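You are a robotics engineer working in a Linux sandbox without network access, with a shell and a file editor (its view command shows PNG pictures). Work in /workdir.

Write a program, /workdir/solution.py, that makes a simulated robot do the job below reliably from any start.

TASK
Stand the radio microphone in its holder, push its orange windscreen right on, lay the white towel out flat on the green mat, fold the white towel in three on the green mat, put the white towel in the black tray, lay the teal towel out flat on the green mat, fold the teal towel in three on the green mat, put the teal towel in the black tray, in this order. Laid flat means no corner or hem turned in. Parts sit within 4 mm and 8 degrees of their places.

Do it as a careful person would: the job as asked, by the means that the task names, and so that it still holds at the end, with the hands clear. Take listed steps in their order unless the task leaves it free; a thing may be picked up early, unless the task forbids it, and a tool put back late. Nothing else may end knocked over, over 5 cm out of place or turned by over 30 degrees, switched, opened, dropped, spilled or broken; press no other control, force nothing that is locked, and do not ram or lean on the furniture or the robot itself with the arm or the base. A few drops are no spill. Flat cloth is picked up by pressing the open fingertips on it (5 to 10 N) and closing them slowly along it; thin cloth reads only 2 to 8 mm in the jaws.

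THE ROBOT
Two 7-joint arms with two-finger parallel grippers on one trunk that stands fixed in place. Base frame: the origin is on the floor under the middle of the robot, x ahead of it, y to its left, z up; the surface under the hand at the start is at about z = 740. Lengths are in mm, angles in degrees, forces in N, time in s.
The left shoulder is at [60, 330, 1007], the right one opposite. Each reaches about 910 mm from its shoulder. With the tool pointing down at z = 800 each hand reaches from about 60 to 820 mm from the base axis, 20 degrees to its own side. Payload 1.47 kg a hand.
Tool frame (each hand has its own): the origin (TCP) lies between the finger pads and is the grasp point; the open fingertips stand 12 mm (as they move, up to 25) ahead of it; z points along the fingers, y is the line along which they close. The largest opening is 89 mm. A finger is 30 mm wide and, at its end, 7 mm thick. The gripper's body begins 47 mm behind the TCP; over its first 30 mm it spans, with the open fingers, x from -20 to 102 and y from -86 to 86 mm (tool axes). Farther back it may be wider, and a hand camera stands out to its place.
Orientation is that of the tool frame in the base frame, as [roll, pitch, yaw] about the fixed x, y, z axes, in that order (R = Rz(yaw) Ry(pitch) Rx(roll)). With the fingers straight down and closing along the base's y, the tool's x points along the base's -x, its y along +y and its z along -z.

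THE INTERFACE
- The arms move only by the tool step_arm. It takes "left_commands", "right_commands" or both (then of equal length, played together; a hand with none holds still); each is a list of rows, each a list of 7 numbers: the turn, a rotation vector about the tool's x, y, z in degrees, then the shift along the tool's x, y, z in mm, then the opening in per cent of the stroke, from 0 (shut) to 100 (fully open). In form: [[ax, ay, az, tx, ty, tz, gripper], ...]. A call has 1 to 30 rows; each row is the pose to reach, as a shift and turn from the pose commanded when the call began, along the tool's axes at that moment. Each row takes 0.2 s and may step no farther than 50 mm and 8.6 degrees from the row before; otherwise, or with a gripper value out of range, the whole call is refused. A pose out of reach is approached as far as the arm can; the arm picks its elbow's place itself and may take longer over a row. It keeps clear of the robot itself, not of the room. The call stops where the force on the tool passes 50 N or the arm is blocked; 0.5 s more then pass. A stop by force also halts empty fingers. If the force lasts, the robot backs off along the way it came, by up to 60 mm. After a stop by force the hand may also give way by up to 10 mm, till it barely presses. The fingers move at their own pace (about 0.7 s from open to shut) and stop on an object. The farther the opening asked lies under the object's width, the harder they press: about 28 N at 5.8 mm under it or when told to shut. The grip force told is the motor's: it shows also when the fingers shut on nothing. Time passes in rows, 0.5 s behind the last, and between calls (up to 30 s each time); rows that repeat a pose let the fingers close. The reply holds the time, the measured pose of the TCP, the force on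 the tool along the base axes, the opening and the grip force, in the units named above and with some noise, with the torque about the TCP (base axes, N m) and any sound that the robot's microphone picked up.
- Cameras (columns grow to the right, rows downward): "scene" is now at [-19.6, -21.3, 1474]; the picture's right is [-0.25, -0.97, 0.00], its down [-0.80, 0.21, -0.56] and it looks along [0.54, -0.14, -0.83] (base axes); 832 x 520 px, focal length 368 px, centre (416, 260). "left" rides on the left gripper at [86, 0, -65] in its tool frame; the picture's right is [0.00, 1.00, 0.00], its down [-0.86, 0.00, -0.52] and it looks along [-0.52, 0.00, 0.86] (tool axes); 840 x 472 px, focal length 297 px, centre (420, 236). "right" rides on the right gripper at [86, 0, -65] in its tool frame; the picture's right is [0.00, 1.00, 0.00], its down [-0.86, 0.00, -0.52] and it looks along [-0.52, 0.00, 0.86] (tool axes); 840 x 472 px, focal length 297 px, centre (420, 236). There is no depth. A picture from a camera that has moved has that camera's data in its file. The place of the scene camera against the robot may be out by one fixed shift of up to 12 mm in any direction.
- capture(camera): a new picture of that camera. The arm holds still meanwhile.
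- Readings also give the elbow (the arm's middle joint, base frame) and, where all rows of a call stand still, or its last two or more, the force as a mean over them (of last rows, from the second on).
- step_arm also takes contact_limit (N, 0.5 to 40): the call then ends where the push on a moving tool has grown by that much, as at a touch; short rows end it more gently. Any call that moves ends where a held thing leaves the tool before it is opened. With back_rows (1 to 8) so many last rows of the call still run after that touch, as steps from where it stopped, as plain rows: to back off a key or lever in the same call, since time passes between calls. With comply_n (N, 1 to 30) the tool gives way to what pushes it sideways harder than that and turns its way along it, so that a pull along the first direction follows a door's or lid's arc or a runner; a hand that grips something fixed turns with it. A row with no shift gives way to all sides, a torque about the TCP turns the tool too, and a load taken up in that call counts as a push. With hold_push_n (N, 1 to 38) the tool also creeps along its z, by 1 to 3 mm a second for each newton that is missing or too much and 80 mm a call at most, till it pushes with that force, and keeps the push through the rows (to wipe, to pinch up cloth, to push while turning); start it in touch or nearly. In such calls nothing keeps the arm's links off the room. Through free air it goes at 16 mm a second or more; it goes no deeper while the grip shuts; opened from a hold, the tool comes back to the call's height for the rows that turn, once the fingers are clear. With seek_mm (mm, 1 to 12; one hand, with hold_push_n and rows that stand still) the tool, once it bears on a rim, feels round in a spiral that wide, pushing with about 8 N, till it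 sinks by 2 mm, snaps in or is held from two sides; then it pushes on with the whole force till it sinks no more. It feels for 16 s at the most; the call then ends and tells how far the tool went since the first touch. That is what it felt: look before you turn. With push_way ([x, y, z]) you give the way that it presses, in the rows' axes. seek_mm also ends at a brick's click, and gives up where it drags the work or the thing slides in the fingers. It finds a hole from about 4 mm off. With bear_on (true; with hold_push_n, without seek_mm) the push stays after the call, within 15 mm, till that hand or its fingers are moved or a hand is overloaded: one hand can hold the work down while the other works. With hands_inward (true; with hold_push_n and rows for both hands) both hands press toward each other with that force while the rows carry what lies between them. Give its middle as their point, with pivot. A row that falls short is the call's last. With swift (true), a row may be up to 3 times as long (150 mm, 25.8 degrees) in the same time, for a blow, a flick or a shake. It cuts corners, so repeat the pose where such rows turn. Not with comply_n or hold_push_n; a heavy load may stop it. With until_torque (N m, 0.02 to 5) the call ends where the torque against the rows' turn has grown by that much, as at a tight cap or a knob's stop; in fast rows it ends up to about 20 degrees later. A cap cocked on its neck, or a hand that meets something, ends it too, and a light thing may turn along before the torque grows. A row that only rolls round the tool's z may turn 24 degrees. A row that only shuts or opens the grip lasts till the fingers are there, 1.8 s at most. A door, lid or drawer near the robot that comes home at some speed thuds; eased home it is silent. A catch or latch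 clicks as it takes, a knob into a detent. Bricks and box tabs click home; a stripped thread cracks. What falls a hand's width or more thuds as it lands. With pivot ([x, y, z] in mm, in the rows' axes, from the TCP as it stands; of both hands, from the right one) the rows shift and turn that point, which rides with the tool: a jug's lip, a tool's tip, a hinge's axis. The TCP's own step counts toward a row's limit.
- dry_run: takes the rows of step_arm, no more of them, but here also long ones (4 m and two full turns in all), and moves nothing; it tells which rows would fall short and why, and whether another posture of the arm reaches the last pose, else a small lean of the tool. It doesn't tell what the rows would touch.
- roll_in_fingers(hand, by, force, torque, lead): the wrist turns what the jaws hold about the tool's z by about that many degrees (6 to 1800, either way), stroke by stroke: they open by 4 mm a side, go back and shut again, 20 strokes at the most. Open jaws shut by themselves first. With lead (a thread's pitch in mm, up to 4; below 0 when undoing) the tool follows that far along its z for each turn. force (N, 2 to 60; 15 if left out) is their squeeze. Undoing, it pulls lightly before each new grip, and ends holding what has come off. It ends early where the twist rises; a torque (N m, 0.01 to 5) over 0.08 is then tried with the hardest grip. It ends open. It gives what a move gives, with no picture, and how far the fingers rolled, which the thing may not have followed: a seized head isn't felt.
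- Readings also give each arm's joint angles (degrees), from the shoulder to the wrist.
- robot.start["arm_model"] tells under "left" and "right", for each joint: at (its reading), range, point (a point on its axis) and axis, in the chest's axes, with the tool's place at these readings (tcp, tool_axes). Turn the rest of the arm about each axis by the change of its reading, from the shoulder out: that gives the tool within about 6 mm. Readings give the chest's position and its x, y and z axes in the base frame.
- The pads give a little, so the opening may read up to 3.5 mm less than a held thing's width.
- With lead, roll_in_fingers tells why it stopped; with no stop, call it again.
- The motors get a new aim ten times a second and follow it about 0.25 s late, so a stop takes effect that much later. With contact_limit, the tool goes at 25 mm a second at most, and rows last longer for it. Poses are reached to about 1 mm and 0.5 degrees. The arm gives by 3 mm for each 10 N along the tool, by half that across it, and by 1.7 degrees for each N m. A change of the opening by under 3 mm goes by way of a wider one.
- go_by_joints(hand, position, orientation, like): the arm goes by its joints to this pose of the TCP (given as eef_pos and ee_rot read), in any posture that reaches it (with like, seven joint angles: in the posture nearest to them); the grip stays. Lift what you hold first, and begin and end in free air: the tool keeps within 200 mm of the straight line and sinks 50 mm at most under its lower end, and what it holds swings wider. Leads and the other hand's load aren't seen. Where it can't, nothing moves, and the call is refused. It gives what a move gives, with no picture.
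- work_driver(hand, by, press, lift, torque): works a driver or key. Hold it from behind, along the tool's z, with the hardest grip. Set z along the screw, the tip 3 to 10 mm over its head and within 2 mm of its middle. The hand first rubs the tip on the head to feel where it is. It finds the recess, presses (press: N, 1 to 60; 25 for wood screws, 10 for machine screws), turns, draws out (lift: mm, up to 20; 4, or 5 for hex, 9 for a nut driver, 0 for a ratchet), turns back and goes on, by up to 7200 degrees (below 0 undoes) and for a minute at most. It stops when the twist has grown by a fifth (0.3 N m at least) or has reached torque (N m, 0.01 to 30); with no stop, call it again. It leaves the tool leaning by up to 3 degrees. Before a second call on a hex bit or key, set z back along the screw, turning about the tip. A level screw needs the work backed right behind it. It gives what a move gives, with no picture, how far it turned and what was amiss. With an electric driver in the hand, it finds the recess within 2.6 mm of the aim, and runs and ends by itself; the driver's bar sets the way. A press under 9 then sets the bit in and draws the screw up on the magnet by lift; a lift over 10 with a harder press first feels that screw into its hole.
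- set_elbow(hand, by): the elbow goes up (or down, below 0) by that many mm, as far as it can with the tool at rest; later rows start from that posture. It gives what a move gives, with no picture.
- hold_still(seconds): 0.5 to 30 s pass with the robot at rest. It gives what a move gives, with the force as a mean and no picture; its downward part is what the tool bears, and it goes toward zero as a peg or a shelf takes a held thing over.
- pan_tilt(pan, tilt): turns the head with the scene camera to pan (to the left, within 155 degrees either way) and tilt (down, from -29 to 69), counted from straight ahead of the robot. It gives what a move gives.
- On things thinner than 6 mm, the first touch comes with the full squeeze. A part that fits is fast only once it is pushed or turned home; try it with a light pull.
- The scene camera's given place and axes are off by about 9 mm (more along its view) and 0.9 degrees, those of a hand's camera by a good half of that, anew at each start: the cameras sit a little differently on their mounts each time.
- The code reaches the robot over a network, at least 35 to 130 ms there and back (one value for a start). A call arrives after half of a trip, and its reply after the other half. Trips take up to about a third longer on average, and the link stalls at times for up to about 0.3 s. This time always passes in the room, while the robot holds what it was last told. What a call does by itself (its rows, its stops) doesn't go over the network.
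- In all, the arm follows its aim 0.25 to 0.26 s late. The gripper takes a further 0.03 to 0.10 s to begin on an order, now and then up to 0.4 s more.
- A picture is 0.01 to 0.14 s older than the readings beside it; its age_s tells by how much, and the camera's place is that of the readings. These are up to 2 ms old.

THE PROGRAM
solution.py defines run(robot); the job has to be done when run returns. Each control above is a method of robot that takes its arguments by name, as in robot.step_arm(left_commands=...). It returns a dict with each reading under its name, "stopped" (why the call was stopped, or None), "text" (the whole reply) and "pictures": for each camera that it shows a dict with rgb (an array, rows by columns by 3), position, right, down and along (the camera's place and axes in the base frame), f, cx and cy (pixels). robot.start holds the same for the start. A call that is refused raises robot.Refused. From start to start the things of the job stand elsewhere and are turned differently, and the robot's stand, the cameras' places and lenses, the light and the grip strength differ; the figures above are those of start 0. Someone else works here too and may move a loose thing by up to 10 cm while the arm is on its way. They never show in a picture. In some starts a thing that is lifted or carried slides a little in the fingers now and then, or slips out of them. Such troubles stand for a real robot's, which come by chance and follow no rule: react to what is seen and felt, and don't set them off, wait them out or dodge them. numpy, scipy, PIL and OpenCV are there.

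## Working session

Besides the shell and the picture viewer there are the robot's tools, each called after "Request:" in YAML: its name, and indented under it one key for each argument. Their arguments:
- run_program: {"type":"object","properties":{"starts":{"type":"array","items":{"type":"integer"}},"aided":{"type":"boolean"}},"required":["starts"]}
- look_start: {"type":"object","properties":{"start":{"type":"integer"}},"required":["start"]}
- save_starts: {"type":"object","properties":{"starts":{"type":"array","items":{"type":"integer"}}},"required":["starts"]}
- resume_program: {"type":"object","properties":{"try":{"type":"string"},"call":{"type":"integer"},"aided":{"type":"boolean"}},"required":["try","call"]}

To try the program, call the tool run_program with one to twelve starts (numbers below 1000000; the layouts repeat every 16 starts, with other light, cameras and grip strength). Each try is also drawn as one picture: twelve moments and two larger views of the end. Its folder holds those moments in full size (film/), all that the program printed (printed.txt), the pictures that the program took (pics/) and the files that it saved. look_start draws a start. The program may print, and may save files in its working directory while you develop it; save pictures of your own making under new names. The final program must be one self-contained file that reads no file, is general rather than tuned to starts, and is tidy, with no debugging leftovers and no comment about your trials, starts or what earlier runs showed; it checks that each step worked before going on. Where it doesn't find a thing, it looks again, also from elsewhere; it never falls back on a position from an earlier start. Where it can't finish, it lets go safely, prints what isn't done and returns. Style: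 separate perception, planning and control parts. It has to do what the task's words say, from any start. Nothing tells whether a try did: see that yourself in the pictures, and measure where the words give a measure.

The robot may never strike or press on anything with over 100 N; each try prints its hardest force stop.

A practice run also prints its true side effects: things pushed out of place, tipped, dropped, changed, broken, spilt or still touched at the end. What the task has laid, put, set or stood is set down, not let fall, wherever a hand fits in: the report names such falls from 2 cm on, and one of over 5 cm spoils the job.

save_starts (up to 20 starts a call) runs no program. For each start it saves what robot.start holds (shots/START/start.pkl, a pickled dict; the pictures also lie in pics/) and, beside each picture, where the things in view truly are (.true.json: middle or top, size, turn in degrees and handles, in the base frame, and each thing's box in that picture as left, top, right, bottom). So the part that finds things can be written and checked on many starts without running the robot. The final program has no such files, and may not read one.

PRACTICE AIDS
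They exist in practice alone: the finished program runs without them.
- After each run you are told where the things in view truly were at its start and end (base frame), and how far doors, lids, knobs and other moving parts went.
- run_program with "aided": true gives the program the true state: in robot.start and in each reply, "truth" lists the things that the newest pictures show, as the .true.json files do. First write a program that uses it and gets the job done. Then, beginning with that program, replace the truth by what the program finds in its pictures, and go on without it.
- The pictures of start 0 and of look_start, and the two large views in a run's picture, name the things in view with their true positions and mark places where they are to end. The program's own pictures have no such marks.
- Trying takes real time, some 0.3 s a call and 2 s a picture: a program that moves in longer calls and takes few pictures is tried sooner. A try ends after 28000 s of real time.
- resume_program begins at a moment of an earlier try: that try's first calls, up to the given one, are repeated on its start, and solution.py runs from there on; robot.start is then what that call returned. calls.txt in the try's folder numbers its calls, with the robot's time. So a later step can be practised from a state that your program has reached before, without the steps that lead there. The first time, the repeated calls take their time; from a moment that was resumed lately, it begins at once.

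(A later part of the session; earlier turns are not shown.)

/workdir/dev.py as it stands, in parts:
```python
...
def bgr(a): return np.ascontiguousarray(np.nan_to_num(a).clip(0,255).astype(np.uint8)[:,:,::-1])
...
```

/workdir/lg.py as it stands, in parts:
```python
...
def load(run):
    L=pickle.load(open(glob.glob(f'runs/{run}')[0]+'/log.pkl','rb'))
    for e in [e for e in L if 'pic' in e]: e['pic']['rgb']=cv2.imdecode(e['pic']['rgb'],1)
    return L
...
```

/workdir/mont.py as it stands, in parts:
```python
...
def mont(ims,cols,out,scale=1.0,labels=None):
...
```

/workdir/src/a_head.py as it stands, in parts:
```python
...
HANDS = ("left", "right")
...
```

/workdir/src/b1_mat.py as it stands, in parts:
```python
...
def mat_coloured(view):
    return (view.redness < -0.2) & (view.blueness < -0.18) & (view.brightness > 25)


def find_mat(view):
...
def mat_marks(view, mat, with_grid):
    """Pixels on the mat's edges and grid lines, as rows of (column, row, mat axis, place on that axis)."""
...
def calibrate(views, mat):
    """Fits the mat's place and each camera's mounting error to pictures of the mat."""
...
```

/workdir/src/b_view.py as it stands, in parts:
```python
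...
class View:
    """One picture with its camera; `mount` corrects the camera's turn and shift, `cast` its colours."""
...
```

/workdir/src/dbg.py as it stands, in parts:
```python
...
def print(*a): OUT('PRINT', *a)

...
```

```bash
cd /workdir; cat src/c3_towel.py; cat sm.py nv.py t8.py t9.py dev.py lg.py ov.py
```

```text
# ----------------------------------------------------------------------------
# Control: the towels
# ----------------------------------------------------------------------------

class ClothHands:
    """Pinches, stretches and releases cloth with one hand or both."""

    def __init__(self, station):
        self.station, self.arms = station, station.arms

    def plan(self, outline, pinches, onward):
        """For each hand its way to its pinch, from which it can go on through `onward(hand, pose)`."""
        station, choices = self.station, []
        for hand, pinch in pinches.items():
            apart = pinch.edge - (pinches[OTHER[hand]].edge if len(pinches) > 1 else self.arms.chain[hand].shoulder)
            choices.append([])
            for pose in pinch.poses():
                if pinch.has_room(pose, outline, station.mat, station.tray):
                    with contextlib.suppress(OutOfReach):
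                        way = station.reachable(hand, [pose.at_height(870), pose] + onward(hand, pose))
                        lean = angle_between(way[1].R[:, 2], pose.R[:, 2])
                        choices[-1].append((lean / 4 - pose.R[:, 0] @ (unit(level(apart)) + 0.4 * AHEAD), way))
        for choice in sorted(itertools.product(*choices), key=lambda choice: sum(cost for cost, _ in choice)):
            ways = {hand: way for hand, (_, way) in zip(pinches, choice)}
            if len(ways) == 1 or (min(map(hand_clearance, *ways.values())) > 32
                                  and not self.arms.would_meet(ways, {hand: pinches[hand].width for hand in ways})):
                return {hand: way[:2] for hand, way in ways.items()}
        raise OutOfReach("the hands cannot get at the towel")

    def pinch(self, pinches, ways):
        """Presses the open fingertips on the cloth and closes them slowly along it."""
        arms = self.arms
        widths = {hand: pinch.width for hand, pinch in pinches.items()}
        arms.move({hand: way[0] for hand, way in ways.items()}, widths)
        arms.move({hand: way[1] for hand, way in ways.items()}, speed=140)
        for _ in range(4):
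            arms.grip(widths, rows=2, hold_push_n=7)
            if all(arms.force(hand)[2] > 3 for hand in pinches):
                break
        arms.grip(dict.fromkeys(pinches, 0.0), rows=5, hold_push_n=7)
        self.carry({hand: [arms.aim[hand].shifted(15 * UP + 0.4 * level(arms.force(hand)))] for hand in pinches})

    def _check_hold(self, hands):
        for hand in hands:
            if not self.arms.holds(hand):
                raise Trouble(f"the {hand} hand does not hold the towel")

    def carry(self, ways, speed=210):
        self.arms.move({hand: self.station.reachable(hand, way) for hand, way in ways.items()}, speed=speed)
        self._check_hold(ways)

    def stretch(self):
        """Parts the hands until the cloth between them is taut, then eases it. Tells how far each went."""
        arms = self.arms
        start = arms.aim["left"].p
        room = (400 - norm(start - arms.aim["right"].p)) / 2
        taut = arms.glide({hand: arms.aim[hand].shifted(room * SIDE[hand] * LEFT) for hand in HANDS},
                          speed=15, contact_limit=2.5)
        self._check_hold(HANDS)
        if taut:
            arms.move({hand: arms.aim[hand].shifted(-3 * SIDE[hand] * LEFT) for hand in HANDS})
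        return (arms.aim["left"].p - start) @ LEFT

    def let_go(self, hands, width=44.0):
        """Opens the hands and backs them off; a leaning hand first makes room for its lower finger."""
        arms = self.arms
        rises = {hand: 0.4 * width * abs(arms.aim[hand].R[2, 1]) for hand in hands}
        if max(rises.values()) > 4:
            arms.glide({hand: arms.aim[hand].shifted(rises[hand] * UP) for hand in hands})
        arms.grip(dict.fromkeys(hands, width), rows=2)
        arms.glide({hand: arms.aim[hand].backed(70) for hand in hands})

    def put_down(self, place):
        """Lowers whatever cloth is still held onto `place`, and opens the hands."""
        arms = self.arms
        arms.settle()
        holding = [hand for hand in HANDS if arms.holds(hand) and arms.aim[hand].p[2] > LOW + 30]
        if len(holding) == 1:
            self.station.withdraw([OTHER[holding[0]]])
        if holding:
            shift = level(place - np.mean([arms.aim[hand].p for hand in holding], axis=0))
            lifted = {hand: arms.aim[hand].at_height(max(arms.aim[hand].p[2], CURTAIN if norm(shift) > 250 else 0))
                      for hand in holding}
            with contextlib.suppress(Trouble):
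                self.carry({hand: [pose, pose.shifted(shift), pose.shifted(shift - 90 * AHEAD).at_height(LOW + 25)]
                            for hand, pose in lifted.items()})
        shut = [hand for hand in HANDS if arms.opening[hand] < 1]
        if shut:
            self.let_go(shut)


class Towel:
    """Lays one towel out, folds it and stows it; every step ends with a look at the result."""

    CRUMPLED, FLAT, FOLDED_ONCE, FOLDED, STOWED = range(5)
    SHAPES = {FLAT: dict(least=[290, 290], most=[315, 315], slack=10),
              FOLDED_ONCE: dict(least=[180, 280], most=[216, 315], slack=17),
              FOLDED: dict(least=[78, 275], most=[120, 315], slack=17),
              STOWED: dict(least=[70, 255], most=[130, 325], slack=25)}

    def __init__(self, station, colour, slot):
        self.station, self.hands = station, ClothHands(station)
        self.colour, self.slot = colour, slot
        self.outline, self.stage = None, self.CRUMPLED

    @property
    def mat(self):
        return self.station.mat

    @property
    def middle(self):
        """Where on the mat both hands work best."""
        return self.mat.centre + np.clip(-self.mat.centre[1], -50, 50) * LEFT

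    # -- seeing ---------------------------------------------------------------

    def _find(self, views, patch):
        return Outline.find(views, self.colour, self.mat, self.station.tray, patch)

    def _survey(self):
        """Finds the towel's outline, on the mat or elsewhere on the table."""
        views = self.station.watch_mat()
        self.outline = self._find(views, Patch.around(self.mat.centre, self.mat.size + [60, 160]))
        if self.outline is None or self.mat.margin(self.outline.places).min() < -70:
            self.station.locate_tray()
            self.outline = self._look_closely(self._search(views[-1]))
        if self.outline is None:
            raise Trouble("it is not in sight")

    def _search(self, scene):
        table = Patch.around([398, self.mat.centre[1] - 60], np.array([432, 1500]), step=2)
        found = self._find([scene], table)
        for hand in reversed(HANDS):
            if found is None:
                target = self.mat.centre + 480 * SIDE[hand] * LEFT - 30 * AHEAD
                found = self._find([self.station.look_from(hand, target + 500 * UP, target)], table)
        if found is None:
            raise Trouble("it is not in sight")
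        return found.centre

    def _look_closely(self, centre):
        hand = "left" if centre[1] > 100 else "right"
        eye = np.array([max(centre[0], 380), max(centre[1], self.mat.centre[1] - 640), 1170])
        views = [self.station.look_from(hand, eye + shift, centre)
                 for shift in (np.array([80, -190 * SIDE[hand], 0]), np.zeros(3))]
        return self._find(views, Patch.around([398, centre[1]], np.array([440, 420])))

    def _looks(self, stage):
        """Whether the newest outline has the shape and the place of that stage."""
        ground, overhang = (self.station.tray, 10) if stage == self.STOWED else (self.mat, 0)
        return bool(self.outline and self.outline.is_rectangle(**self.SHAPES[stage])
                    and ground.margin(self.outline.places).min() > -overhang)

    def is_stowed(self):
        self.station.withdraw()
        self.outline = self._look_closely(self.station.locate_tray().centre)
        if self.outline: NOTE(self, "end", 100 + self.station.tray.margin(self.outline.places).min(), [])
        return self._looks(self.STOWED)

    # -- laying out -----------------------------------------------------------

    def _plan_lift(self, failed, stuck):
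        """The most promising lift that the arms can make and that has not just failed twice."""
        options = list(one_hand_options(self.outline))
        if self.mat.margin(self.outline.centre) > 40:
            options += [option for option in two_hand_options(self.outline) if option[0] > (0.85 if stuck else 0.2)]
        for promise, kind, pinches in sorted(options, key=lambda option: -option[0]):
            if sum(norm(place - centre_of(pinches)) < 35 for place in failed) >= 2:
                continue
            NOTE(self, kind, promise, pinches)
            for chosen in hand_choices([replace(pinch, dip=6.0 * (len(failed) % 2)) for pinch in pinches], self.mat):
                with contextlib.suppress(OutOfReach):
                    return chosen, self.hands.plan(self.outline, chosen, partial(self._laying_way, chosen))
            OUT("skip")
        raise Trouble("no hand can take it")

    def _laying_way(self, pinches, hand, pose):
        return hanging_way(hand, pose, self.mat) if len(pinches) == 1 else spreading_way(hand, pose, pinches, self.middle)

    def _lift_and_lay(self, pinches, approach):
        """Hangs the towel from one hand or stretches it between both, then draws it out over the mat."""
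        if len(pinches) == 1:
            self.station.make_room_for(*pinches)
        self.hands.pinch(pinches, approach)
        ways = {hand: self._laying_way(pinches, hand, approach[hand][-1]) for hand in pinches}
        self.hands.carry({hand: way[:-2] for hand, way in ways.items()})
        parted = self.hands.stretch() if len(pinches) == 2 else 0.0
        self.hands.carry({hand: [pose.shifted(parted * SIDE[hand] * LEFT) for pose in way[-2:]]
                          for hand, way in ways.items()}, speed=155)
        self.hands.let_go(pinches)

    def _lay_flat(self):
        futile, failed = 0, []
        for _ in range(14):
            before = self.outline.coverage
            pinches, approach = self._plan_lift(failed, stuck=futile >= 2)
            try:
                self._lift_and_lay(pinches, approach)
                failed.clear()
            except Trouble as trouble:
                print(f"Laying out the {self.colour} towel: {trouble}; trying again.")
                failed.append(centre_of(pinches.values()))
                self.hands.put_down(self.middle)
            self._survey()
            if self._looks(self.FLAT):
                return True
            if not failed:
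                opened_up = self.outline.coverage > before + 0.05
                futile = 0 if len(pinches) == 1 or opened_up else futile + 1
        return False

    # -- folding and stowing --------------------------------------------------

    def _fold_side(self, end, travel):
        """Carries the near (end -1) or the far (end 1) hem `travel` inward, over the rest."""
        box = self.outline.fitted_box()
        span = box.size[1] / 2 - CORNER_INSET
        pinches = dict(zip(HANDS, side_pinches(self.outline, box, 0, end, (span, -span), bite=30.0, width=34.0)))
        NOTE(self, "fold", travel, pinches.values())

        def onward(hand, pose):
            return folding_way(pose, pinches[hand], travel)

        approach = self.hands.plan(self.outline, pinches, onward)
        self.hands.pinch(pinches, approach)
        self.hands.carry({hand: onward(hand, approach[hand][-1]) for hand in HANDS}, speed=100)
        self.hands.let_go(HANDS, 30.0)
        self._survey()

    def _fold_near_third(self):
        self._fold_side(-1, 2 / 3 * TOWEL_SIDE - 25)
        return self._looks(self.FOLDED_ONCE)

    def _fold_far_third(self):
        self._fold_side(1, self.outline.fitted_box().size[0] - 6)
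        return self._looks(self.FOLDED)

    def _stow(self):
        station, strip = self.station, self.outline.fitted_box()
        pinches = {hand: side_pinches(self.outline, strip, 1, SIDE[hand], [0], bite=48.0, width=54.0, dip=8.0)[0]
                   for hand in HANDS}
        NOTE(self, "stow", 0, pinches.values())

        def onward(hand, pose):
            return stowing_way(pose, strip, station.tray, self.slot, self.mat)

        def carry(legs):
            self.hands.carry({hand: onward(hand, taken[hand])[legs] for hand in HANDS}, speed=125)

        station.locate_tray()
        self.hands.pinch(pinches, self.hands.plan(self.outline, pinches, onward))
        taken = dict(station.arms.aim)
        carry(slice(0, 2))
        if not station.tray_is_in_place():
            OUT("traymoved")
            carry(slice(0, 1))
            station.locate_tray()
        carry(slice(1, 3))
        self.hands.let_go(HANDS, 50.0)
        return self.is_stowed()

    def put_away(self):
        """Goes through the steps. One that fails is tried once more if the towel lies as before; else all start afresh."""
        steps = (self._lay_flat, self._fold_near_third, self._fold_far_third, self._stow)
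        failed_at = None
        for _ in range(TRIES):
            try:
                self._survey()
                if self.stage != self.CRUMPLED and not self._looks(self.stage):
                    self.stage = self.CRUMPLED
                while self.stage < self.STOWED:
                    if not steps[self.stage]():
                        raise Trouble("it does not lie as it should")
                    self.stage += 1
                return
            except Trouble as trouble:
                print(f"Putting away the {self.colour} towel: {trouble}.")
                self.hands.put_down(self.middle)
                self.stage, failed_at = (self.CRUMPLED, None) if self.stage == failed_at else (self.stage, self.stage)
        raise Trouble(f"too many tries with the {self.colour} towel")

    def left_to_do(self):
        steps = {self.FLAT: "lay the {} towel out flat", self.FOLDED: "fold the {} towel in three",
                 self.STOWED: "put the {} towel in the tray"}
        return [step.format(self.colour) for stage, step in steps.items() if stage > self.stage]


import sys,glob,re
for d in sorted(glob.glob('runs/'+sys.argv[1]+'*'),key=lambda d:int(d.split('start')[1])):
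    L=open(d+'/trace.txt').read().splitlines(); o=[]; k=-1
    for l in L:
        if l.startswith(('>> KIT','>> LINE')): continue
        if l.startswith('>>'):
            k+=1; w=l.split(); b=re.search(r'box \[ *(\d+)\S* +(\d+).*?\] dev (\d+)',l)
            o.append('%d:%s%s(%s)'%(k,w[2][:4],w[3][1:] if 0<float(w[3])<1 else str(round(float(w[3])-100)) if w[2]=='end' else '',w[-2] if w[-2]!='None' else 'c'+w[5])+('%sx%s/%s'%b.groups() if w[2] in('fold','stow','end') else ''))
        elif l.startswith('skip'):
            if o[-1][0]!='~': o[-1]='~'
        elif not l.startswith('#'): o.append('{'+re.sub(r'PRINT |Laying out the |Setting up the |Putting away the |; trying again.|; the commanded pose is now the measured one| towel|the ','',l)[:int(sys.argv[2]) if len(sys.argv)>2 else 90]+'}')
    t=[m[1] for l in L if (m:=re.search(r' t=(\d+/\d+)',l))]
    print(d[9:],t[-1] if t else '',re.sub('(~ )+',lambda m:'~%d '%(len(m[0])//2),' '.join(o)))
"""notes viewer: python3 nv.py RUN:idx ...  shows the views before each note with the towel mask"""
from dev import *
import sys
def tray_of(cal,T):
    if 'black tray' in T: return Rectangle(at_height(T['black tray']['centre'],740),wrap(T['black tray']['yaw']+90,180),TRAY_SIZE)
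    return Rectangle(*cal['tray'],TRAY_SIZE)
def notes(run):
    L=load(run); cal=[e for e in L if e['cam']=='cal'][0]; out=[]; pics=[]
    for e in L:
        if 'pic' in e: pics.append(e)
        if e['cam']=='note':
            k=3 if pics[-1]['cam']=='scene' else 2
            vs=[View(p['cam'],p['pic'],cal['mounts'][p['cam']],cal['casts'][p['cam']]) for p in pics[-k:]]
            out.append(dict(e,views=vs,truth=pics[-1]['truth'].get(e['colour']+' towel'),P=Patch(*e['patch']),cal=cal,mat=Rectangle(cal['mat'][0],cal['mat'][1],MAT_SIZE),tray=tray_of(cal,pics[-1]['truth'])))
    return out
if __name__=='__main__':
    ims=[]
    for a in sys.argv[1:]:
        run,i,k=a.split(':'); n=notes(run)[int(i)]; v=n['views'][int(k)]
        print(a,n['cal']['casts'][v.camera])
        ims+=[bgr(v.rgb),np.clip(128-v.blueness*800,0,255).astype(np.uint8)]
    mont(ims,2,'tmp/a.png',0.9)
from dev import *
import dev,sys
def views(run,ns):
    L=load(run); cal=[e for e in L if e['cam']=='cal'][0]; s,_=start(0); ch={h:Chain(s['arm_model'][h],s['chest position'],s['chest axes']) for h in HANDS}; out=[]
    for e in L:
        if 'pic' in e and (ns is None or e['n'] in ns):
            v=View(e['cam'],e['pic'],cal['mounts'][e['cam']],cal['casts'][e['cam']]); r=e['read']; v.n=e['n']; v.truth=e['truth']; v.read=r
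            for h in HANDS:
                P=Pose(np.array(r[h+'_eef_pos']),Rotation.from_euler('xyz',r[h+'_ee_rot'],degrees=True).as_matrix())
                el,wr,fl=ch[h].forward(np.array(r[h+'_joint angles']))[1][[3,5,6]]; cube=box_corners(np.array([[(-40,)*3,(40,)*3]]))[0]
                for c in [*P.to_base(box_corners(hand_boxes(r[h+'_finger_gap']))),np.vstack([el+cube,wr+cube]),np.vstack([wr+cube,fl+cube])]: v.blank_out(c)
            out.append(v)
    return out,Rectangle(cal['mat'][0],cal['mat'][1],MAT_SIZE)
def crop(v,X,r=90,s=2):
    u=v.project(np.array(X)).astype(int); im=bgr(v.rgb); im[v.blind>0]=im[v.blind>0]*.6+[100,0,0]
    return cv2.resize(np.pad(im,((400,400),(400,400),(0,0)))[u[1]+400-r:u[1]+400+r,u[0]+400-r:u[0]+400+r],None,fx=s,fy=s)
if __name__=='__main__':
    dev.FIT=lambda p,s:print('  ',np.round(p.centre),round(p.tilt),round(s,2))
    rows=[]
    for run,n in (('011_start21',72),('011_start28',90),('011_start28',147)):
        V,mat=views(run,range(n-4,n+3)); V=V[-3:]; print([v.n for v in V]); T=V[-1].truth
        h=Part(np.array(T['microphone holder']['centre'])-26*UP,UP,HOLDER); print(find_standing_microphone(V,h) is not None)
        rows.append(np.hstack([crop(v,h.at(130)) for v in V]))
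    cv2.imwrite('tmp/a.png',np.vstack(rows))
from t8 import *
import time,re
for run in sys.argv[1:]:
    V,mat=views(run,None); P=Patch.around([570, mat.centre[1]], np.array([800, 1300]), step=2)
    for i in range(len(V)-2):
        vs=V[i:i+3]
        if [v.camera for v in vs]!=['left','right','scene'] or any(abs(vs[0].read[h+'_eef_pos'][2]-1105)>6 for h in HANDS) or i<6: continue
        t=time.time(); k=Kit(); k.complete_from(vs,P); T=vs[-1].truth
        print(run,vs[-1].n,*['%s'%np.round(p.centre-T[n]['centre']).astype(int) if p else 'NONE' for p,n in zip(k.parts,('microphone holder','radio microphone','foam windscreen'))],k.missing or (int(k.stands()),int(k.is_covered())),'%.1fs'%(time.time()-t))
        if i>60: break
import pickle,json,glob,os
from lg import load,mont
for f in sorted(glob.glob('/workdir/src/[ab]_*.py'))+sorted(glob.glob('/workdir/src/b[0-9]_*.py'))+['/workdir/src/p_kin.py']+sorted(glob.glob('/workdir/src/p[0-9]_*.py')):
    exec(compile(open(f).read(),f,'exec'))
def start(i):
    s=pickle.load(open(f'/workdir/shots/{i}/start.pkl','rb')); T={}
    for c in ('scene','left','right'):
        for t in json.load(open(f'/workdir/shots/{i}/pics/000_{c}.true.json'))['things']: T[t['name']]=t
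    return s,T
def bgr(a): return np.ascontiguousarray(np.nan_to_num(a).clip(0,255).astype(np.uint8)[:,:,::-1])
if os.path.exists('/workdir/tmp/a.png'): os.remove('/workdir/tmp/a.png')
def draw_outline(o,view,truth=None,grasps=None,P=None,text=''):
    P=P or o.patch
    im=bgr(view.from_above(view.rgb,P,743))[::-1,::-1].copy()
    def px(X):
        c=(np.asarray(X)[:2]-P.origin)/P.step; return (int(round(P.shape[1]-1-c[1])),int(round(P.shape[0]-1-c[0])))
    if o is not None:
        for X,h in zip(o.places,o.heights): cv2.circle(im,px(X),1,(255,255,0) if h<4 else (0,200,255) if h<9 else (0,0,255),-1)
        for c in o.corners:
            cv2.putText(im,'%.1f'%c.trust,px(c.place-22*c.inward+[0,12,0]),0,.5,(0,255,255) if c.trust>.3 else (0,0,0),1+(c.trust>.3))
            if c.trust>.3:
                for h in c.hems: cv2.circle(im,px(h.places[-1]),4,(255,255,255),1)
    for i,X in enumerate(truth or []): cv2.circle(im,px(X),5,(255,0,255),2)
    for g in grasps or []: cv2.line(im,px(g.edge-8*g.inward),px(g.edge+g.bite*g.inward),(255,0,0),4)
    cv2.putText(im,text,(4,im.shape[0]-8),0,.6,(255,255,255),2)
    return im

FIT=lambda *a:None
import pickle,cv2,numpy as np,glob
from mont import mont
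np.set_printoptions(precision=1,suppress=True,linewidth=200)
def load(run):
    L=pickle.load(open(glob.glob(f'runs/{run}')[0]+'/log.pkl','rb'))
    for e in [e for e in L if 'pic' in e]: e['pic']['rgb']=cv2.imdecode(e['pic']['rgb'],1)
    return L
def proj(p,X):
    d=np.asarray(X,float)-p['position']; z=d@p['along']
    return np.stack([p['cx']+p['f']*(d@p['right'])/z,p['cy']+p['f']*(d@p['down'])/z],-1)
def show(e,name=None):
    im=e['pic']['rgb'][:,:,::-1].copy()
    if name:
        for i,u in enumerate(proj(e['pic'],e['truth'][name]['own_corners'])):
            cv2.circle(im,tuple(map(int,u)),3,(0,0,255),1); cv2.putText(im,str(i),(int(u[0])+5,int(u[1])),0,.5,(0,0,255),1)
    return im
"""outline viewer: python3 ov.py RUN[:i,j,k] ..."""
from nv import *
ims=[]
for a in sys.argv[1:]:
    run,*sel=a.split(':'); N=notes(run)
    for i in (eval('['+sel[0]+']') if sel else range(len(N))):
        n=N[i]; o=Outline.find(n['views'],n['colour'],n['mat'],n['tray'],n['P'])
        P=Patch.around(o.centre if o else n['mat'].centre,np.array([380,460]))
        ims.append(draw_outline(o,n['views'][1],n['truth']['own_corners'] if n['truth'] else None,[Pinch(*p) for p in n['pinches']],P,'%s:%d %s %.2f'%(run[9:],i,n['kind'],n['promise'])))
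mont(ims,5 if len(ims)>12 else 4,'tmp/a.png',0.7 if len(ims)>12 else 0.85)
```

```bash
cd /workdir; cat > t12.py <<'EOF'
from dev import *
import sys,pickle
for d in sorted(glob.glob('runs/014_*')):
    L=pickle.load(open(d+'/log.pkl','rb')); cal=[e for e in L if e['cam']=='cal'][0]
    T=[e for e in L if 'truth' in e][-1]['truth']
    m=[t for n,t in T.items() if 'mat' in n][0]
    print(d[9:],np.round(cal['mat'][0][:2]-m['centre'][:2],1),round(cal['mat'][1],2),*[np.round(cal['mounts'][c],1) for c in ('scene','left','right')])
EOF
python3 t12.py; grep -v "^#" runs/014_start37/trace.txt | cut -c1-260 | head -40; head -16 runs/014_start37/trace.txt | cut -c1-250
```

```text
missing ['holder']
missing ['holder']
missing ['holder']
>> KIT h [738.0, -189.0, 775.0] t0 [ -0.7  -6.3 -16.9] t3; m [666.0, -117.0, 764.0] t90 [  7.7   6.  -16.5] t88; w [811.0, -82.0, 773.0] t17 [  6.9   7.3 -17. ] t162;
PRINT Setting up the microphone: the part has moved; trying again.
>> KIT h [738.0, -189.0, 775.0] t0 [  6.5   5.6 -12.9] t6; m [666.0, -117.0, 764.0] t90 [  7.6   6.3 -16.6] t88; w [811.0, -82.0, 773.0] t17 [  7.    7.6 -17.1] t162;
PRINT Setting up the microphone: the part has moved; trying again.
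>> KIT h [738.0, -189.0, 775.0] t0 [  6.5   5.4 -13. ] t6; m [666.0, -117.0, 764.0] t90 [  7.7   5.8 -16.8] t87; w [811.0, -82.0, 773.0] t17 [  6.9   7.4 -17. ] t162;
PRINT Setting up the microphone: the part has moved; trying again.
>> KIT h [738.0, -189.0, 775.0] t0 [ 1.6 -0.3 -2.3] t0; m [666.0, -117.0, 764.0] t90 [  7.5   6.2 -16.6] t88; w [811.0, -82.0, 773.0] t17 [  6.7   7.3 -17.2] t162;
>> KIT h [723.0, -186.0, 775.0] t0 [ 2.2  0.1 -2.1] t0; m [666.0, -117.0, 764.0] t90 [  7.5   6.6 -16.2] t88; w [811.0, -82.0, 773.0] t17 [  6.8   7.4 -17. ] t163;
PRINT Setting up the microphone: the part has moved; trying again.
>> KIT h [723.0, -186.0, 775.0] t0 [ 1.2 -0.3 -0.8] t0; m [666.0, -117.0, 764.0] t90 [  7.8   6.8 -16.8] t88; w [811.0, -82.0, 773.0] t17 [  6.9   7.8 -17. ] t162;
PRINT Setting up the microphone: the part has moved; trying again.
missing ['holder']
>> KIT h [723.0, -186.0, 775.0] t0 [ 4.7  1.8 -5.2] t4; m [666.0, -117.0, 764.0] t90 [  7.7   6.3 -17. ] t88; w [811.0, -82.0, 773.0] t17 [  7.    7.7 -17.4] t163;
missing ['board']
missing ['board']
missing ['board']
missing ['board']
PRINT Stopping: not in sight: board.
PRINT Not done: stand the microphone in its holder; push its windscreen on; lay the white towel out flat; fold the white towel in three; put the white towel in the tray; lay the teal towel out flat; fold the teal towel in three; put the teal towel in the tray.
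#1 go_b t=4/4  L [430.1, 329.8, 1060.4] q0,-21,-0,123,0,78,0 f[-0.7, -0.1, 0.3] gap 88.6/0 
#2 go_b t=7/8  R [429.7, -330.0, 1059.5] q0,-21,-0,123,-0,78,0 f[-0.7, -0.2, 0.5] gap 88.6/0 
#3 pan_ t=8/11 {'pan': -3, 'tilt': 56} 
#4 hold t=9/12 {'seconds': 0.5} L [429.9, 329.8, 1060.4] q0,-21,-0,123,0,78,-0 f[-0.1, 0.2, -0.3] gap 88.6/0 R [430.1, -330.0, 1059.6] q0,-21,-0,123,-0,78,0 f[-0.1, 0.0, -0.4] gap 88.6/0 
#5 capture scene [0]
#6 capture left [1]
#7 capture right [2]
#8 step15 t=13/23  L [451.8, 179.6, 1105.1] q-6,-16,14,112,22,81,95 f[-0.4, 0.0, 0.0] gap 88.6/0 R [451.0, -316.6, 1106.1] q-12,-16,2,111,19,88,79 f[1.0, 0.1, -1.2] gap 88.6/0 
#9 hold t=15/24 {'seconds': 0.5} L [451.7, 179.7, 1105.0] q-6,-16,14,112,22,81,95 f[0.2, 0.0, 0.1] gap 88.6/0 R [451.0, -316.5, 1106.1] q-12,-16,2,111,19,88,79 f[0.2, 0.1, 0.1] gap 88.6/0 
#10 capture left [3]
#11 capture right [4]
#12 capture scene [5]
#13 capture scene [6]
#14 step3 t=17/36  L [461.9, 177.7, 1105.6] q-6,-14,14,110,22,81,95 f[-0.5, -0.2, 0.1] gap 88.6/0 R [461.7, -317.2, 1105.3] q-12,-14,2,110,19,87,79 f[0.5, 0.2, 1.1] gap 88.6/0 
#15 hold t=18/38 {'seconds': 0.5} L [461.8, 177.8, 1105.5] q-6,-14,14,111,22,81,95 f[-0.4, 0.2, 0.1] gap 88.6/0 R [461.5, -317.2, 1105.2] q-12,-14,2,110,19,87,79 f[0.1, -0.1, 0.2] gap 88.6/0 
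#16 capture left [8]Traceback (most recent call last):
  File "/workdir/t12.py", line 7, in <module>
    print(d[9:],np.round(cal['mat'][0][:2]-m['centre'][:2],1),round(cal['mat'][1],2),*[np.round(cal['mounts'][c],1) for c in ('scene','left','right')])
                                           ~^^^^^^^^^^
KeyError: 'centre'
```

View /workdir/runs/014_start37/film.png

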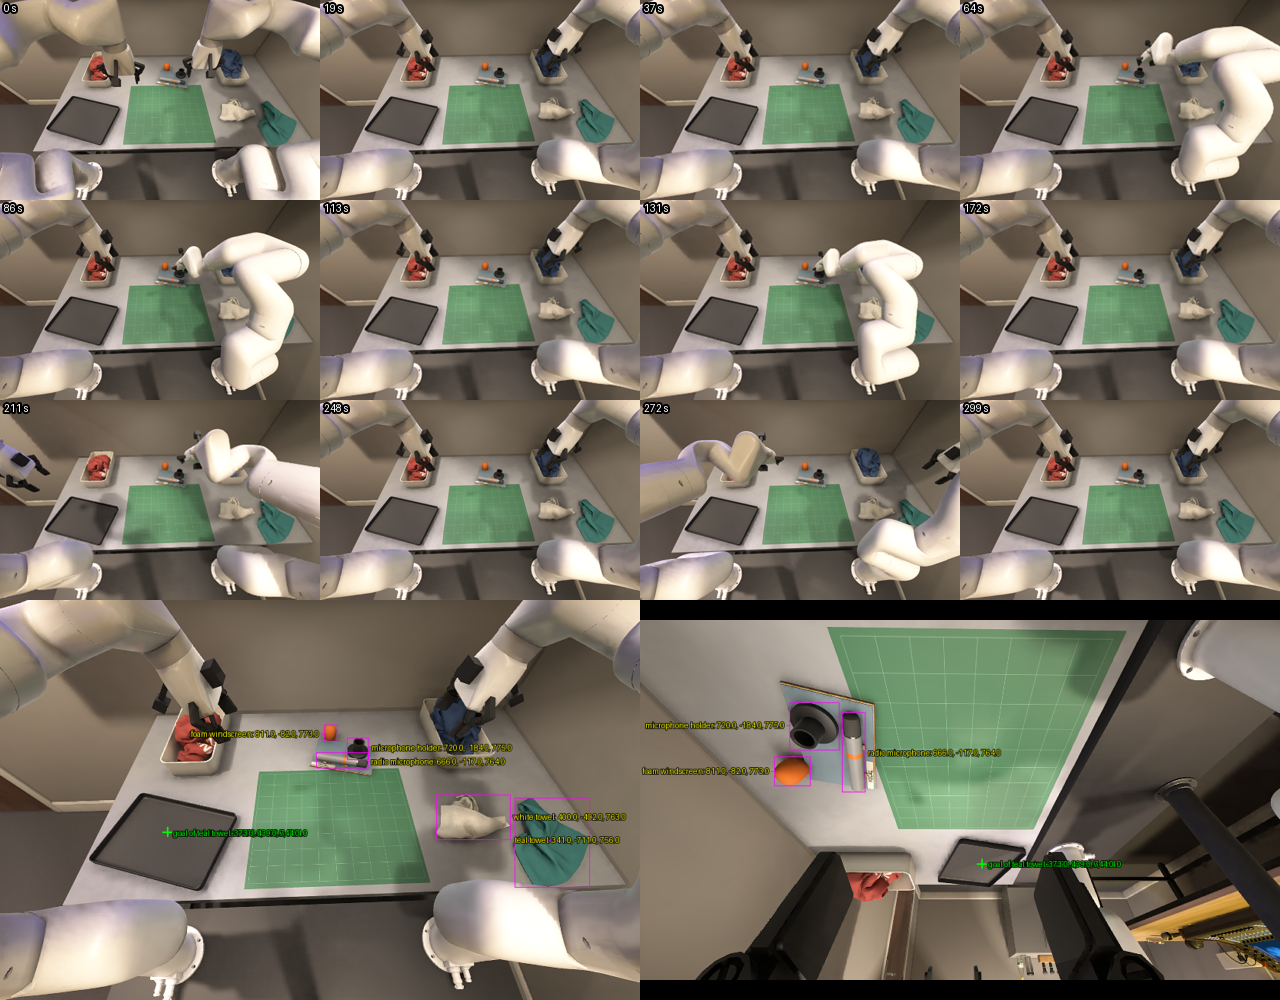

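```bash
cd /workdir; cat > t12.py <<'EOF'
from dev import *
import sys,pickle
for d in sorted(glob.glob('runs/014_*')):
    L=pickle.load(open(d+'/log.pkl','rb')); cal=[e for e in L if e['cam']=='cal'][0]
    print(d[9:],np.round(cal['mat'][0][:2],1),round(cal['mat'][1],2),*[np.round(cal['mounts'][c],1) for c in ('scene','left','right')],np.round(100*np.array(list(cal['casts'].values()))).ravel())
EOF
python3 t12.py; ls runs/014_start37/pics | head
```

```text
start32 [ 424.5 -169.4] -0.02 [-0.6  0.2  0.   3.3 -2.3  2.8] [-0.2 -0.7  0.1 -0.7 -5.3 -0.9] [-0.4  0.5 -0.   2.7 -0.2 -8.4] [  6. -10.   3.  -4.   0.  -5.]
start33 [425.6 -69.4] 0.2 [ 0.2 -0.7 -1.4 10.8  0.6  2.7] [ 0.2  0.   0.3 -5.1 -1.9 -7.6] [-0.1 -0.4 -0.1 -1.1 -2.5 -0.6] [ 5. -7.  3. -3.  7. -6.]
start36 [424.6 -70. ] 0.02 [  0.2  -0.6  -0.4 -11.3  12.3  -4.5] [-0.1 -0.2  0.4 -7.3 -1.8  1.6] [ 0.2  0.5  0.2 -2.   1.1 -7.7] [ 3. -5.  4. -5. 12. -8.]
start37 [406.2 -69.3] -0.18 [  1.2  -0.3  -0.6   4.6  11.  -13.2] [ -0.3  -0.5  -0.1   1.5 -13.6  -2.9] [ 0.1  0.6 -0.   6.2 -0.9  4.4] [ 10. -10.   6.  -5.   6.  -5.]
start39 [ 425.4 -169.4] -0.13 [ 0.   0.5  0.4  2.2 -5.1  0.3] [ 0.1  0.5  0.2  2.5  1.9 -0.7] [ 0.4 -0.2  0.2  1.1  2.5  8.3] [ 8. -7.  3. -4.  5. -4.]
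start41 [425.  -68.8] 0.15 [-0.6  0.2 -0.6  2.8 10.7 -5.6] [-0.7 -0.3  0.  -5.4  4.5  1. ] [ 0.2  0.4 -0.3 -0.7 -2.9 -5.9] [ 1. -4.  3. -6.  1. -4.]
start42 [ 424.8 -119.5] 0.2 [-0.4 -1.1 -0.6 11.  13.  -7.2] [0.1 0.1 0.1 0.6 1.7 1. ] [-0.2 -0.4 -0.  -4.8  3.9 -3.8] [  7. -11.   5.  -6.   2.  -5.]
start43 [424.9 -19.9] -0.12 [ 1.  -0.9  0.4 -8.4  4.6 -8.2] [-0.1  0.1  0.2  5.7  3.8 -1.1] [-0.6  0.1  0.3 -0.1  3.4  2.4] [ 5. -5.  5. -6.  5. -5.]
start44 [425.5 -20.3] -0.02 [-1.1 -0.3 -0.9 -5.1  9.8 10.8] [-0.1  0.3  0.1  4.5  1.2 -8.8] [-0.5  0.4  0.3  1.6 -1.5 -6.9] [ 0. -3.  2. -4.  3. -4.]
start45 [425.  -20.4] -0.11 [  0.    0.2  -0.2 -15.4   6.3  11. ] [-0.1 -0.4  0.3 -2.   2.6 -2. ] [ 0.  -0.4  0.2 -1.9  2.6  4.4] [ 4. -6. -0. -4.  3. -6.]
start46 [ 424.7 -119.7] -0.1 [-0.1  0.7  0.5  1.1 -2.7  3.4] [-0.2  0.4 -0.3 -3.   3.1  5.9] [-0.2 -0.5  0.2 -0.6  2.6  5.4] [ 6. -7.  0. -3.  6. -6.]
start47 [424.  -66.9] 0.14 [ 0.1  0.7  0.1 16.5 -6.7  9.8] [-0.7  0.2 -0.1 -0.4  2.3 -2.7] [-0.5 -0.   0.1  0.5 -1.6 -3.5] [ -1.  -3.   5. -12.   2.  -6.]
000_left.json
000_left.png
000_right.json
000_right.png
000_scene.json
000_scene.png
006_scene.json
006_scene.png
007_left.json
007_left.png
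```

```bash
cd /workdir; cat > t13.py <<'EOF'
from dev import *
import sys
from PIL import Image
def startviews(run):
    out=[]
    for c in HANDS:
        p=json.load(open(f'runs/{run}/pics/000_{c}.json')); p['rgb']=np.array(Image.open(f'runs/{run}/pics/000_{c}.png').convert('RGB'))
        out.append((c,p))
    return out
def calviews(run):
    L=[e for e in load(run) if 'pic' in e]
    return View('scene',L[0]['pic']),[View(c,p) for c,p in startviews(run)]+[View(e['cam'],e['pic']) for e in L[1:6]]
if __name__=='__main__':
    print(json.load(open('runs/014_start37/pics/000_left.json')))
    first,V=calviews(sys.argv[1]); mat=find_mat(first); print(mat)
    ims=[]
    for v in [first]+V:
        im=bgr(v.rgb); m=mat_coloured(v); im[m]=im[m]*.5+[0,120,0]
        for k in mat_marks(v,mat,False): cv2.circle(im,(int(k[0]),int(k[1])),4,(0,0,255),-1)
        ims.append(im)
    mont(ims,3,'tmp/a.png',0.6)
    print(calibrate(V,mat))
EOF
python3 t13.py 014_start37
```

```text
{'position': [284.2, 125.0, 1147.3], 'right': [-0.0028, 1.0, 0.0003], 'down': [0.8555, 0.0022, 0.5178], 'along': [0.5178, 0.0017, -0.8555], 'f': 297.2, 'cx': 420.0, 'cy': 236.0, 'age_s': 0.025}
Rectangle(centre=array([396.5, -68.2, 740. ]), yaw=-1.0230331420898438, size=array([430., 520.]))
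(Rectangle(centre=array([406.2, -69.3, 740. ]), yaw=np.float64(-0.1774694347273544), size=array([430., 520.])), {'scene': array([  1.2,  -0.3,  -0.6,   4.6,  11. , -13.2]), 'left': array([ -0.3,  -0.5,  -0.1,   1.5, -13.6,  -2.9]), 'right': array([ 0.1,  0.6, -0. ,  6.2, -0.9,  4.4])})
```

View /workdir/tmp/a.png

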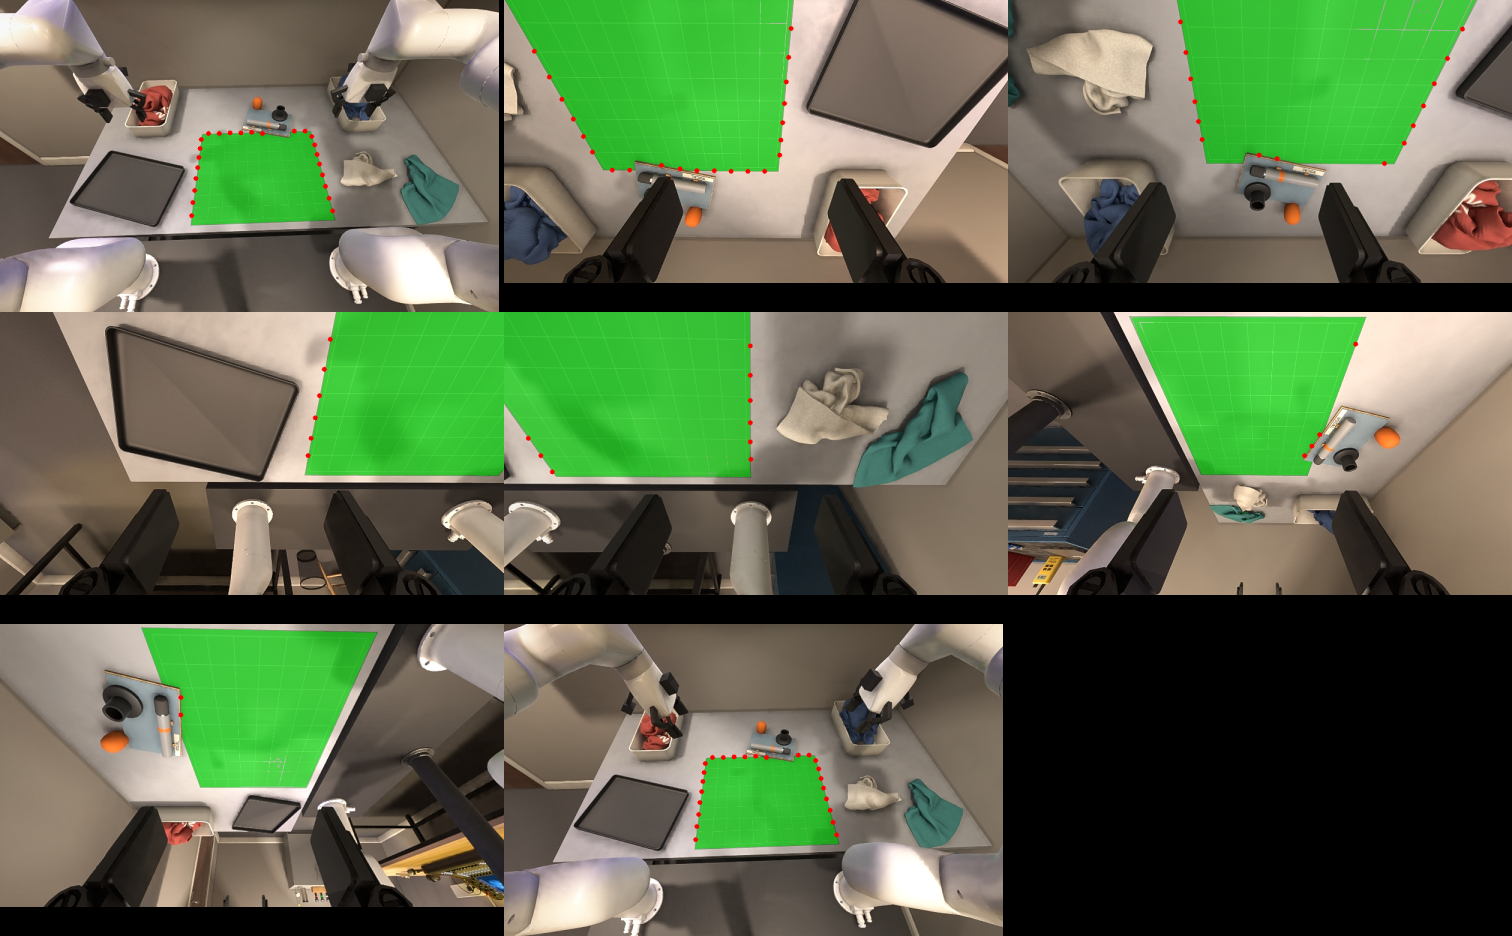

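```bash
cd /workdir; cat src/p2_parts.py
```

```text
# ----------------------------------------------------------------------------
# Planning: picking up and placing the microphone's parts
# ----------------------------------------------------------------------------

HOVER = 22.0             # a part waits this far above its counterpart
STAND_OFF = 85.0         # the hand waits this far behind a grasp
SWING_HEIGHT = 900.0     # the arm goes by its joints only above this


@dataclass
class Transfer:
    """How one hand takes a part, lifts it, brings it through `arrival` and lets it go at `release`."""
    hand: str
    width: float
    grasp: Pose
    lift: list
    arrival: list
    release: Pose

    @property
    def entry(self):
        return raised(self.grasp.backed(STAND_OFF))


def raised(pose):
    return pose.at_height(max(pose.p[2], SWING_HEIGHT))


def lifting(grasp):
    return [grasp.shifted(40 * UP), raised(grasp.shifted(-np.clip(grasp.p[0] - 600, 0, 50) * AHEAD))]


def arriving(hover):
    """Comes from nearer and higher, with the fingers no flatter than the arm likes to swing them."""
    flatness = np.clip(angle_between(hover.R[:, 2], -UP) - 55, 0, 15)
    return [hover.turned(flatness * unit(swing(hover.R[:, 2], -UP)), hover.p).shifted(30 * UP - 95 * AHEAD), hover]


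def leaving(release):
    backed = release.backed(STAND_OFF)
    return [backed, raised(backed.shifted(40 * UP - np.clip(backed.p[0] - 550, 0, 40) * AHEAD))]


class Room:
    """What stands in the way of a hand that handles `part`."""

    FARTHEST = 950.0

    def __init__(self, part, others, board):
        self.part, self.board = part, board
        self.places = np.vstack([other.rings(8, 16).reshape(-1, 3) for other in others if other is not part])

    def ground(self, places):
        return np.where(self.board.margin(places) > -3, BOARD_TOP, TABLE_Z)

    def has_space(self, pose, width, margin, held_at=None):
        if held_at:
            part = self.part.carried(held_at, pose)
            radius = min(part.profile[:, 1].max(), part.length / 2)
            if self.distance_to_rod(part.at(radius), part.at(part.length - radius)) < radius + margin:
                return False
        boxes = hand_boxes(width)
        corners, local = pose.to_base(box_corners(boxes)), pose.to_tool(self.places)[:, None]
        return (np.min(corners[..., 2] - self.ground(corners)) > 1 and corners[..., 0].max() < self.FARTHEST
                and norm(local - np.clip(local, boxes[:, 0], boxes[:, 1])).min() > margin)

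    def distance_to_rod(self, first, last):
        return norm(self.places - np.linspace(first, last, 12)[:, None]).min()

    def _check_arm(self, chain, joints):
        if joints is None or np.abs(joints[[0, 2, 4]]).max() > 110:
            raise OutOfReach
        elbow, wrist = chain.forward(joints)[1][[3, 5]]
        if wrist[2] < TABLE_Z + 85 or self.distance_to_rod(elbow, wrist) < 75:
            raise OutOfReach

    def _straight(self, chain, joints, poses, *space):
        """The joints after going through `poses` on straight legs."""
        for start, goal in zip(poses, poses[1:]):
            fractions = np.linspace(1, 0, int(norm(goal.p - start.p) / 30) + 1, endpoint=False)
            route = (all(self.has_space(pose, *space) for pose in between(start, goal, fractions))
                     and chain.route(start, [goal], joints))
            joints = route[1] if route else None
            self._check_arm(chain, joints)
        return joints

    def _swing(self, chain, joints, goal, *space):
        """The joints after going by them to `goal`."""
        end = chain.posture(goal)
        self._check_arm(chain, end)
        if not all(self.has_space(chain.forward(step)[0], *space) for step in np.linspace(joints, end, 12)[1:]):
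            raise OutOfReach
        return end

    def first_feasible(self, chains, joints, transfers):
        """The first transfer that an arm can make from these joint angles, or None."""
        lifted = {}
        for transfer in transfers:
            chain, grasp, width = chains[transfer.hand], transfer.grasp, transfer.width
            key = transfer.hand, width, grasp.p.tobytes(), grasp.R.tobytes()
            if not all(norm(pose.backed(250).p - chain.shoulder) < 730 and self.has_space(pose, width, 4)
                       for pose in (grasp, transfer.release)):
                continue
            try:
                if key not in lifted:
                    lifted[key] = None
                    now = self._swing(chain, joints[transfer.hand], transfer.entry, width, 15)
                    now = self._straight(chain, now, [transfer.entry, grasp.backed(STAND_OFF), grasp], width, 4)
                    lifted[key] = self._straight(chain, now, [grasp] + transfer.lift, width, 2)
                if lifted[key] is not None:
                    now = self._swing(chain, lifted[key], transfer.arrival[0], width, 8, grasp)
                    now = self._straight(chain, now, transfer.arrival, width, 8, grasp)
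                    self._straight(chain, now, [transfer.arrival[-1], transfer.release] + leaving(transfer.release), width, 4)
                    return transfer
            except OutOfReach:
                continue
        return None


def standing_in(holder):
    return Part(holder.at(SOCKET_FLOOR), holder.axis, MICROPHONE)


def seated_on(microphone):
    return Part(microphone.at(microphone.length - COVER_DEPTH), microphone.axis, WINDSCREEN)


def placing(grasp, part, goal, facing=None):
    """The hand's pose that brings the part to `goal`, turned about the part's axis to the azimuth `facing`."""
    pose = grasp.turned(swing(part.axis, goal.axis), part.foot).shifted(goal.foot - part.foot)
    if facing is None:
        return pose
    return pose.turned(wrap(facing - azimuth(np.cross(UP, pose.R[:, 1]))) * goal.axis, goal.foot)


def gripping(place, R, lowest):
    """The pose that has `place` well between the pads, with the fingertips no lower than `lowest`."""
    overhang = 15 * abs(R[2, 0]) + 30 * abs(R[2, 1])
    return Pose(place, R).backed(max(10, TIP - (place[2] - lowest - overhang) / max(-R[2, 2], 0.1)))


def microphone_grasps(microphone, leans):
    down = unit(microphone.axis[2] * microphone.axis - UP)
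    for roll, width, lean, along in itertools.product((0, 7, -7, 13, -13), (54, 44), leans, (88, 76, 138)):
        R = turn(roll * microphone.axis) @ tool_axes(down, microphone.axis) @ turn([0, -lean, 0])
        place = microphone.at(along)
        grasp = gripping(place, R, place[2] - 12.5)
        if norm(grasp.p - place) < 21:
            yield grasp, width


def standing_transfers(microphone, holder, shoulder):
    """Takes the lying microphone from above, camera toward its head, and tips it up."""
    outward = azimuth(holder.foot - shoulder)
    for (grasp, width), aside in itertools.product(microphone_grasps(microphone, (20, 15, 5)), (0, 20, -20, 40)):
        release = placing(grasp, microphone, standing_in(holder), outward + aside)
        hover = release.shifted((holder.length - SOCKET_FLOOR + HOVER) * holder.axis)
        yield Transfer("right", width, grasp, lifting(grasp), arriving(hover), release)


def windscreen_grasps(windscreen, shoulder):
    """Grasps across the windscreen's middle with the jaws level, as (pose, lean), the easiest first."""
    outward = azimuth(windscreen.centre - shoulder)
    ways = itertools.product(range(-160, 161, 10), range(-20, 61, 10))
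    for aside, lean in sorted(ways, key=lambda way: abs(way[0]) + 1.5 * abs(way[1] - 42)):
        yield gripping(windscreen.centre, pointing_down(outward + aside, lean), windscreen.centre[2] - 22), lean


def covering_transfers(windscreen, microphone, shoulder):
    outward, goal = azimuth(microphone.top - shoulder), seated_on(microphone)
    for (grasp, _), aside in itertools.product(windscreen_grasps(windscreen, shoulder), (0, 20, -20)):
        toward_camera, sideways, ahead = windscreen.axis @ grasp.R
        if abs(sideways) > (0.3 if windscreen.tilt < 30 else 0.1) or toward_camera < 0.3 or ahead > 0.05:
            continue
        release = placing(grasp, windscreen, goal, outward + aside)
        hover = release.shifted((COVER_DEPTH + HOVER) * microphone.axis)
        yield Transfer("right", 76, grasp, lifting(grasp), arriving(hover), release)


def pressing_transfers(windscreen, shoulder):
    """Takes the windscreen where it sits part of the way on."""
    for grasp, _ in windscreen_grasps(windscreen, shoulder):
        yield Transfer("right", 76, grasp, [], [grasp], grasp)


def staging(hand, width, grasp, release):
    """A transfer to a place on the table, over the low things on it."""
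    return Transfer(hand, width, grasp, lifting(grasp), [raised(release)], release)


def windscreen_staging_transfers(windscreen, places, shoulders):
    """Brings the windscreen to a place: upright if it can, else lying so that it is easily taken, else as it is."""
    for place, wanted, hand in itertools.product(places, (0, 90, windscreen.tilt), reversed(HANDS)):
        outward, handy = azimuth(place - shoulders[hand]), azimuth(place - shoulders["right"])
        for grasp, own_lean in windscreen_grasps(windscreen, shoulders[hand]):
            in_hand = windscreen.axis @ grasp.R
            error, lean = min((abs(angle_between(pointing_down(0, lean) @ in_hand, UP) - wanted)
                               + 0.02 * abs(lean - own_lean), lean) for lean in range(-20, 61, 5))
            for aside in (0, 45, -45, 90, -90, 135, -135) if error < (6 if wanted == 0 else 12) else ():
                R = pointing_down(outward + aside, lean)
                if wanted == 90 and abs(wrap(azimuth(R @ in_hand) - handy)) > 110:
                    continue
                part = windscreen.carried(grasp, Pose(place, R))
                yield staging(hand, 76, grasp, Pose(place + (TABLE_Z + part.extent(-UP[None])[0]) * UP, R))


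def microphone_staging_transfers(microphone, places):
    """Lays the microphone down at a place, best with its head to the right."""
    for place, hand, flip, facing in itertools.product(places, reversed(HANDS), (0, 180), (-90, 0, 90)):
        for grasp, width in microphone_grasps(microphone, (0,)):
            grasp = grasp.turned(flip * grasp.R[:, 2], grasp.p)
            goal = Part(place + 15 * UP - 95 * heading(facing), heading(facing), MICROPHONE)
            turned = grasp.turned(wrap(facing - azimuth(microphone.axis)) * UP, grasp.p)
            yield staging(hand, width, grasp, placing(turned, microphone.carried(grasp, turned), goal))


def stands_firm(holder, board):
    return holder.tilt < 3 and not -38 < board.margin(holder.foot) < 18


def levelling_transfers(holder, room, shoulder):
    """Sets the holder on the nearest level spot: well on the board, or clear of it."""
    spots = Patch.around(holder.foot, 92, step=2).places().reshape(-1, 3)
    inside, distances = room.board.margin(spots), norm((spots - holder.centre)[:, :2])
    free = norm((spots[:, None] - room.places)[..., :2]).min(axis=1)
    costs = distances ** 2 / 50 + np.maximum(70 - free, 0) + np.where(inside > 0, 1.5 * np.maximum(32 - inside, 0), 0)
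    usable = np.flatnonzero(((inside > 22) | (inside < -46)) & (free > 48) & (distances < 46))
    outward = azimuth(holder.foot - shoulder)
    for index, aside, lean in itertools.product(usable[np.argsort(costs[usable])][:30:10], (0, 20, -20, 40), (30, 45)):
        R = turn(swing(UP, holder.axis)) @ pointing_down(outward + aside, lean)
        grasp = Pose(holder.at(37), R).backed(10)
        release = placing(grasp, holder, Part(at_height(spots[index], room.ground(spots[index])), UP, HOLDER))
        lifted = grasp.at_height(BOARD_TOP + 66)
        yield Transfer("right", 66, grasp, [lifted], [release.at_height(lifted.p[2])], release)
```

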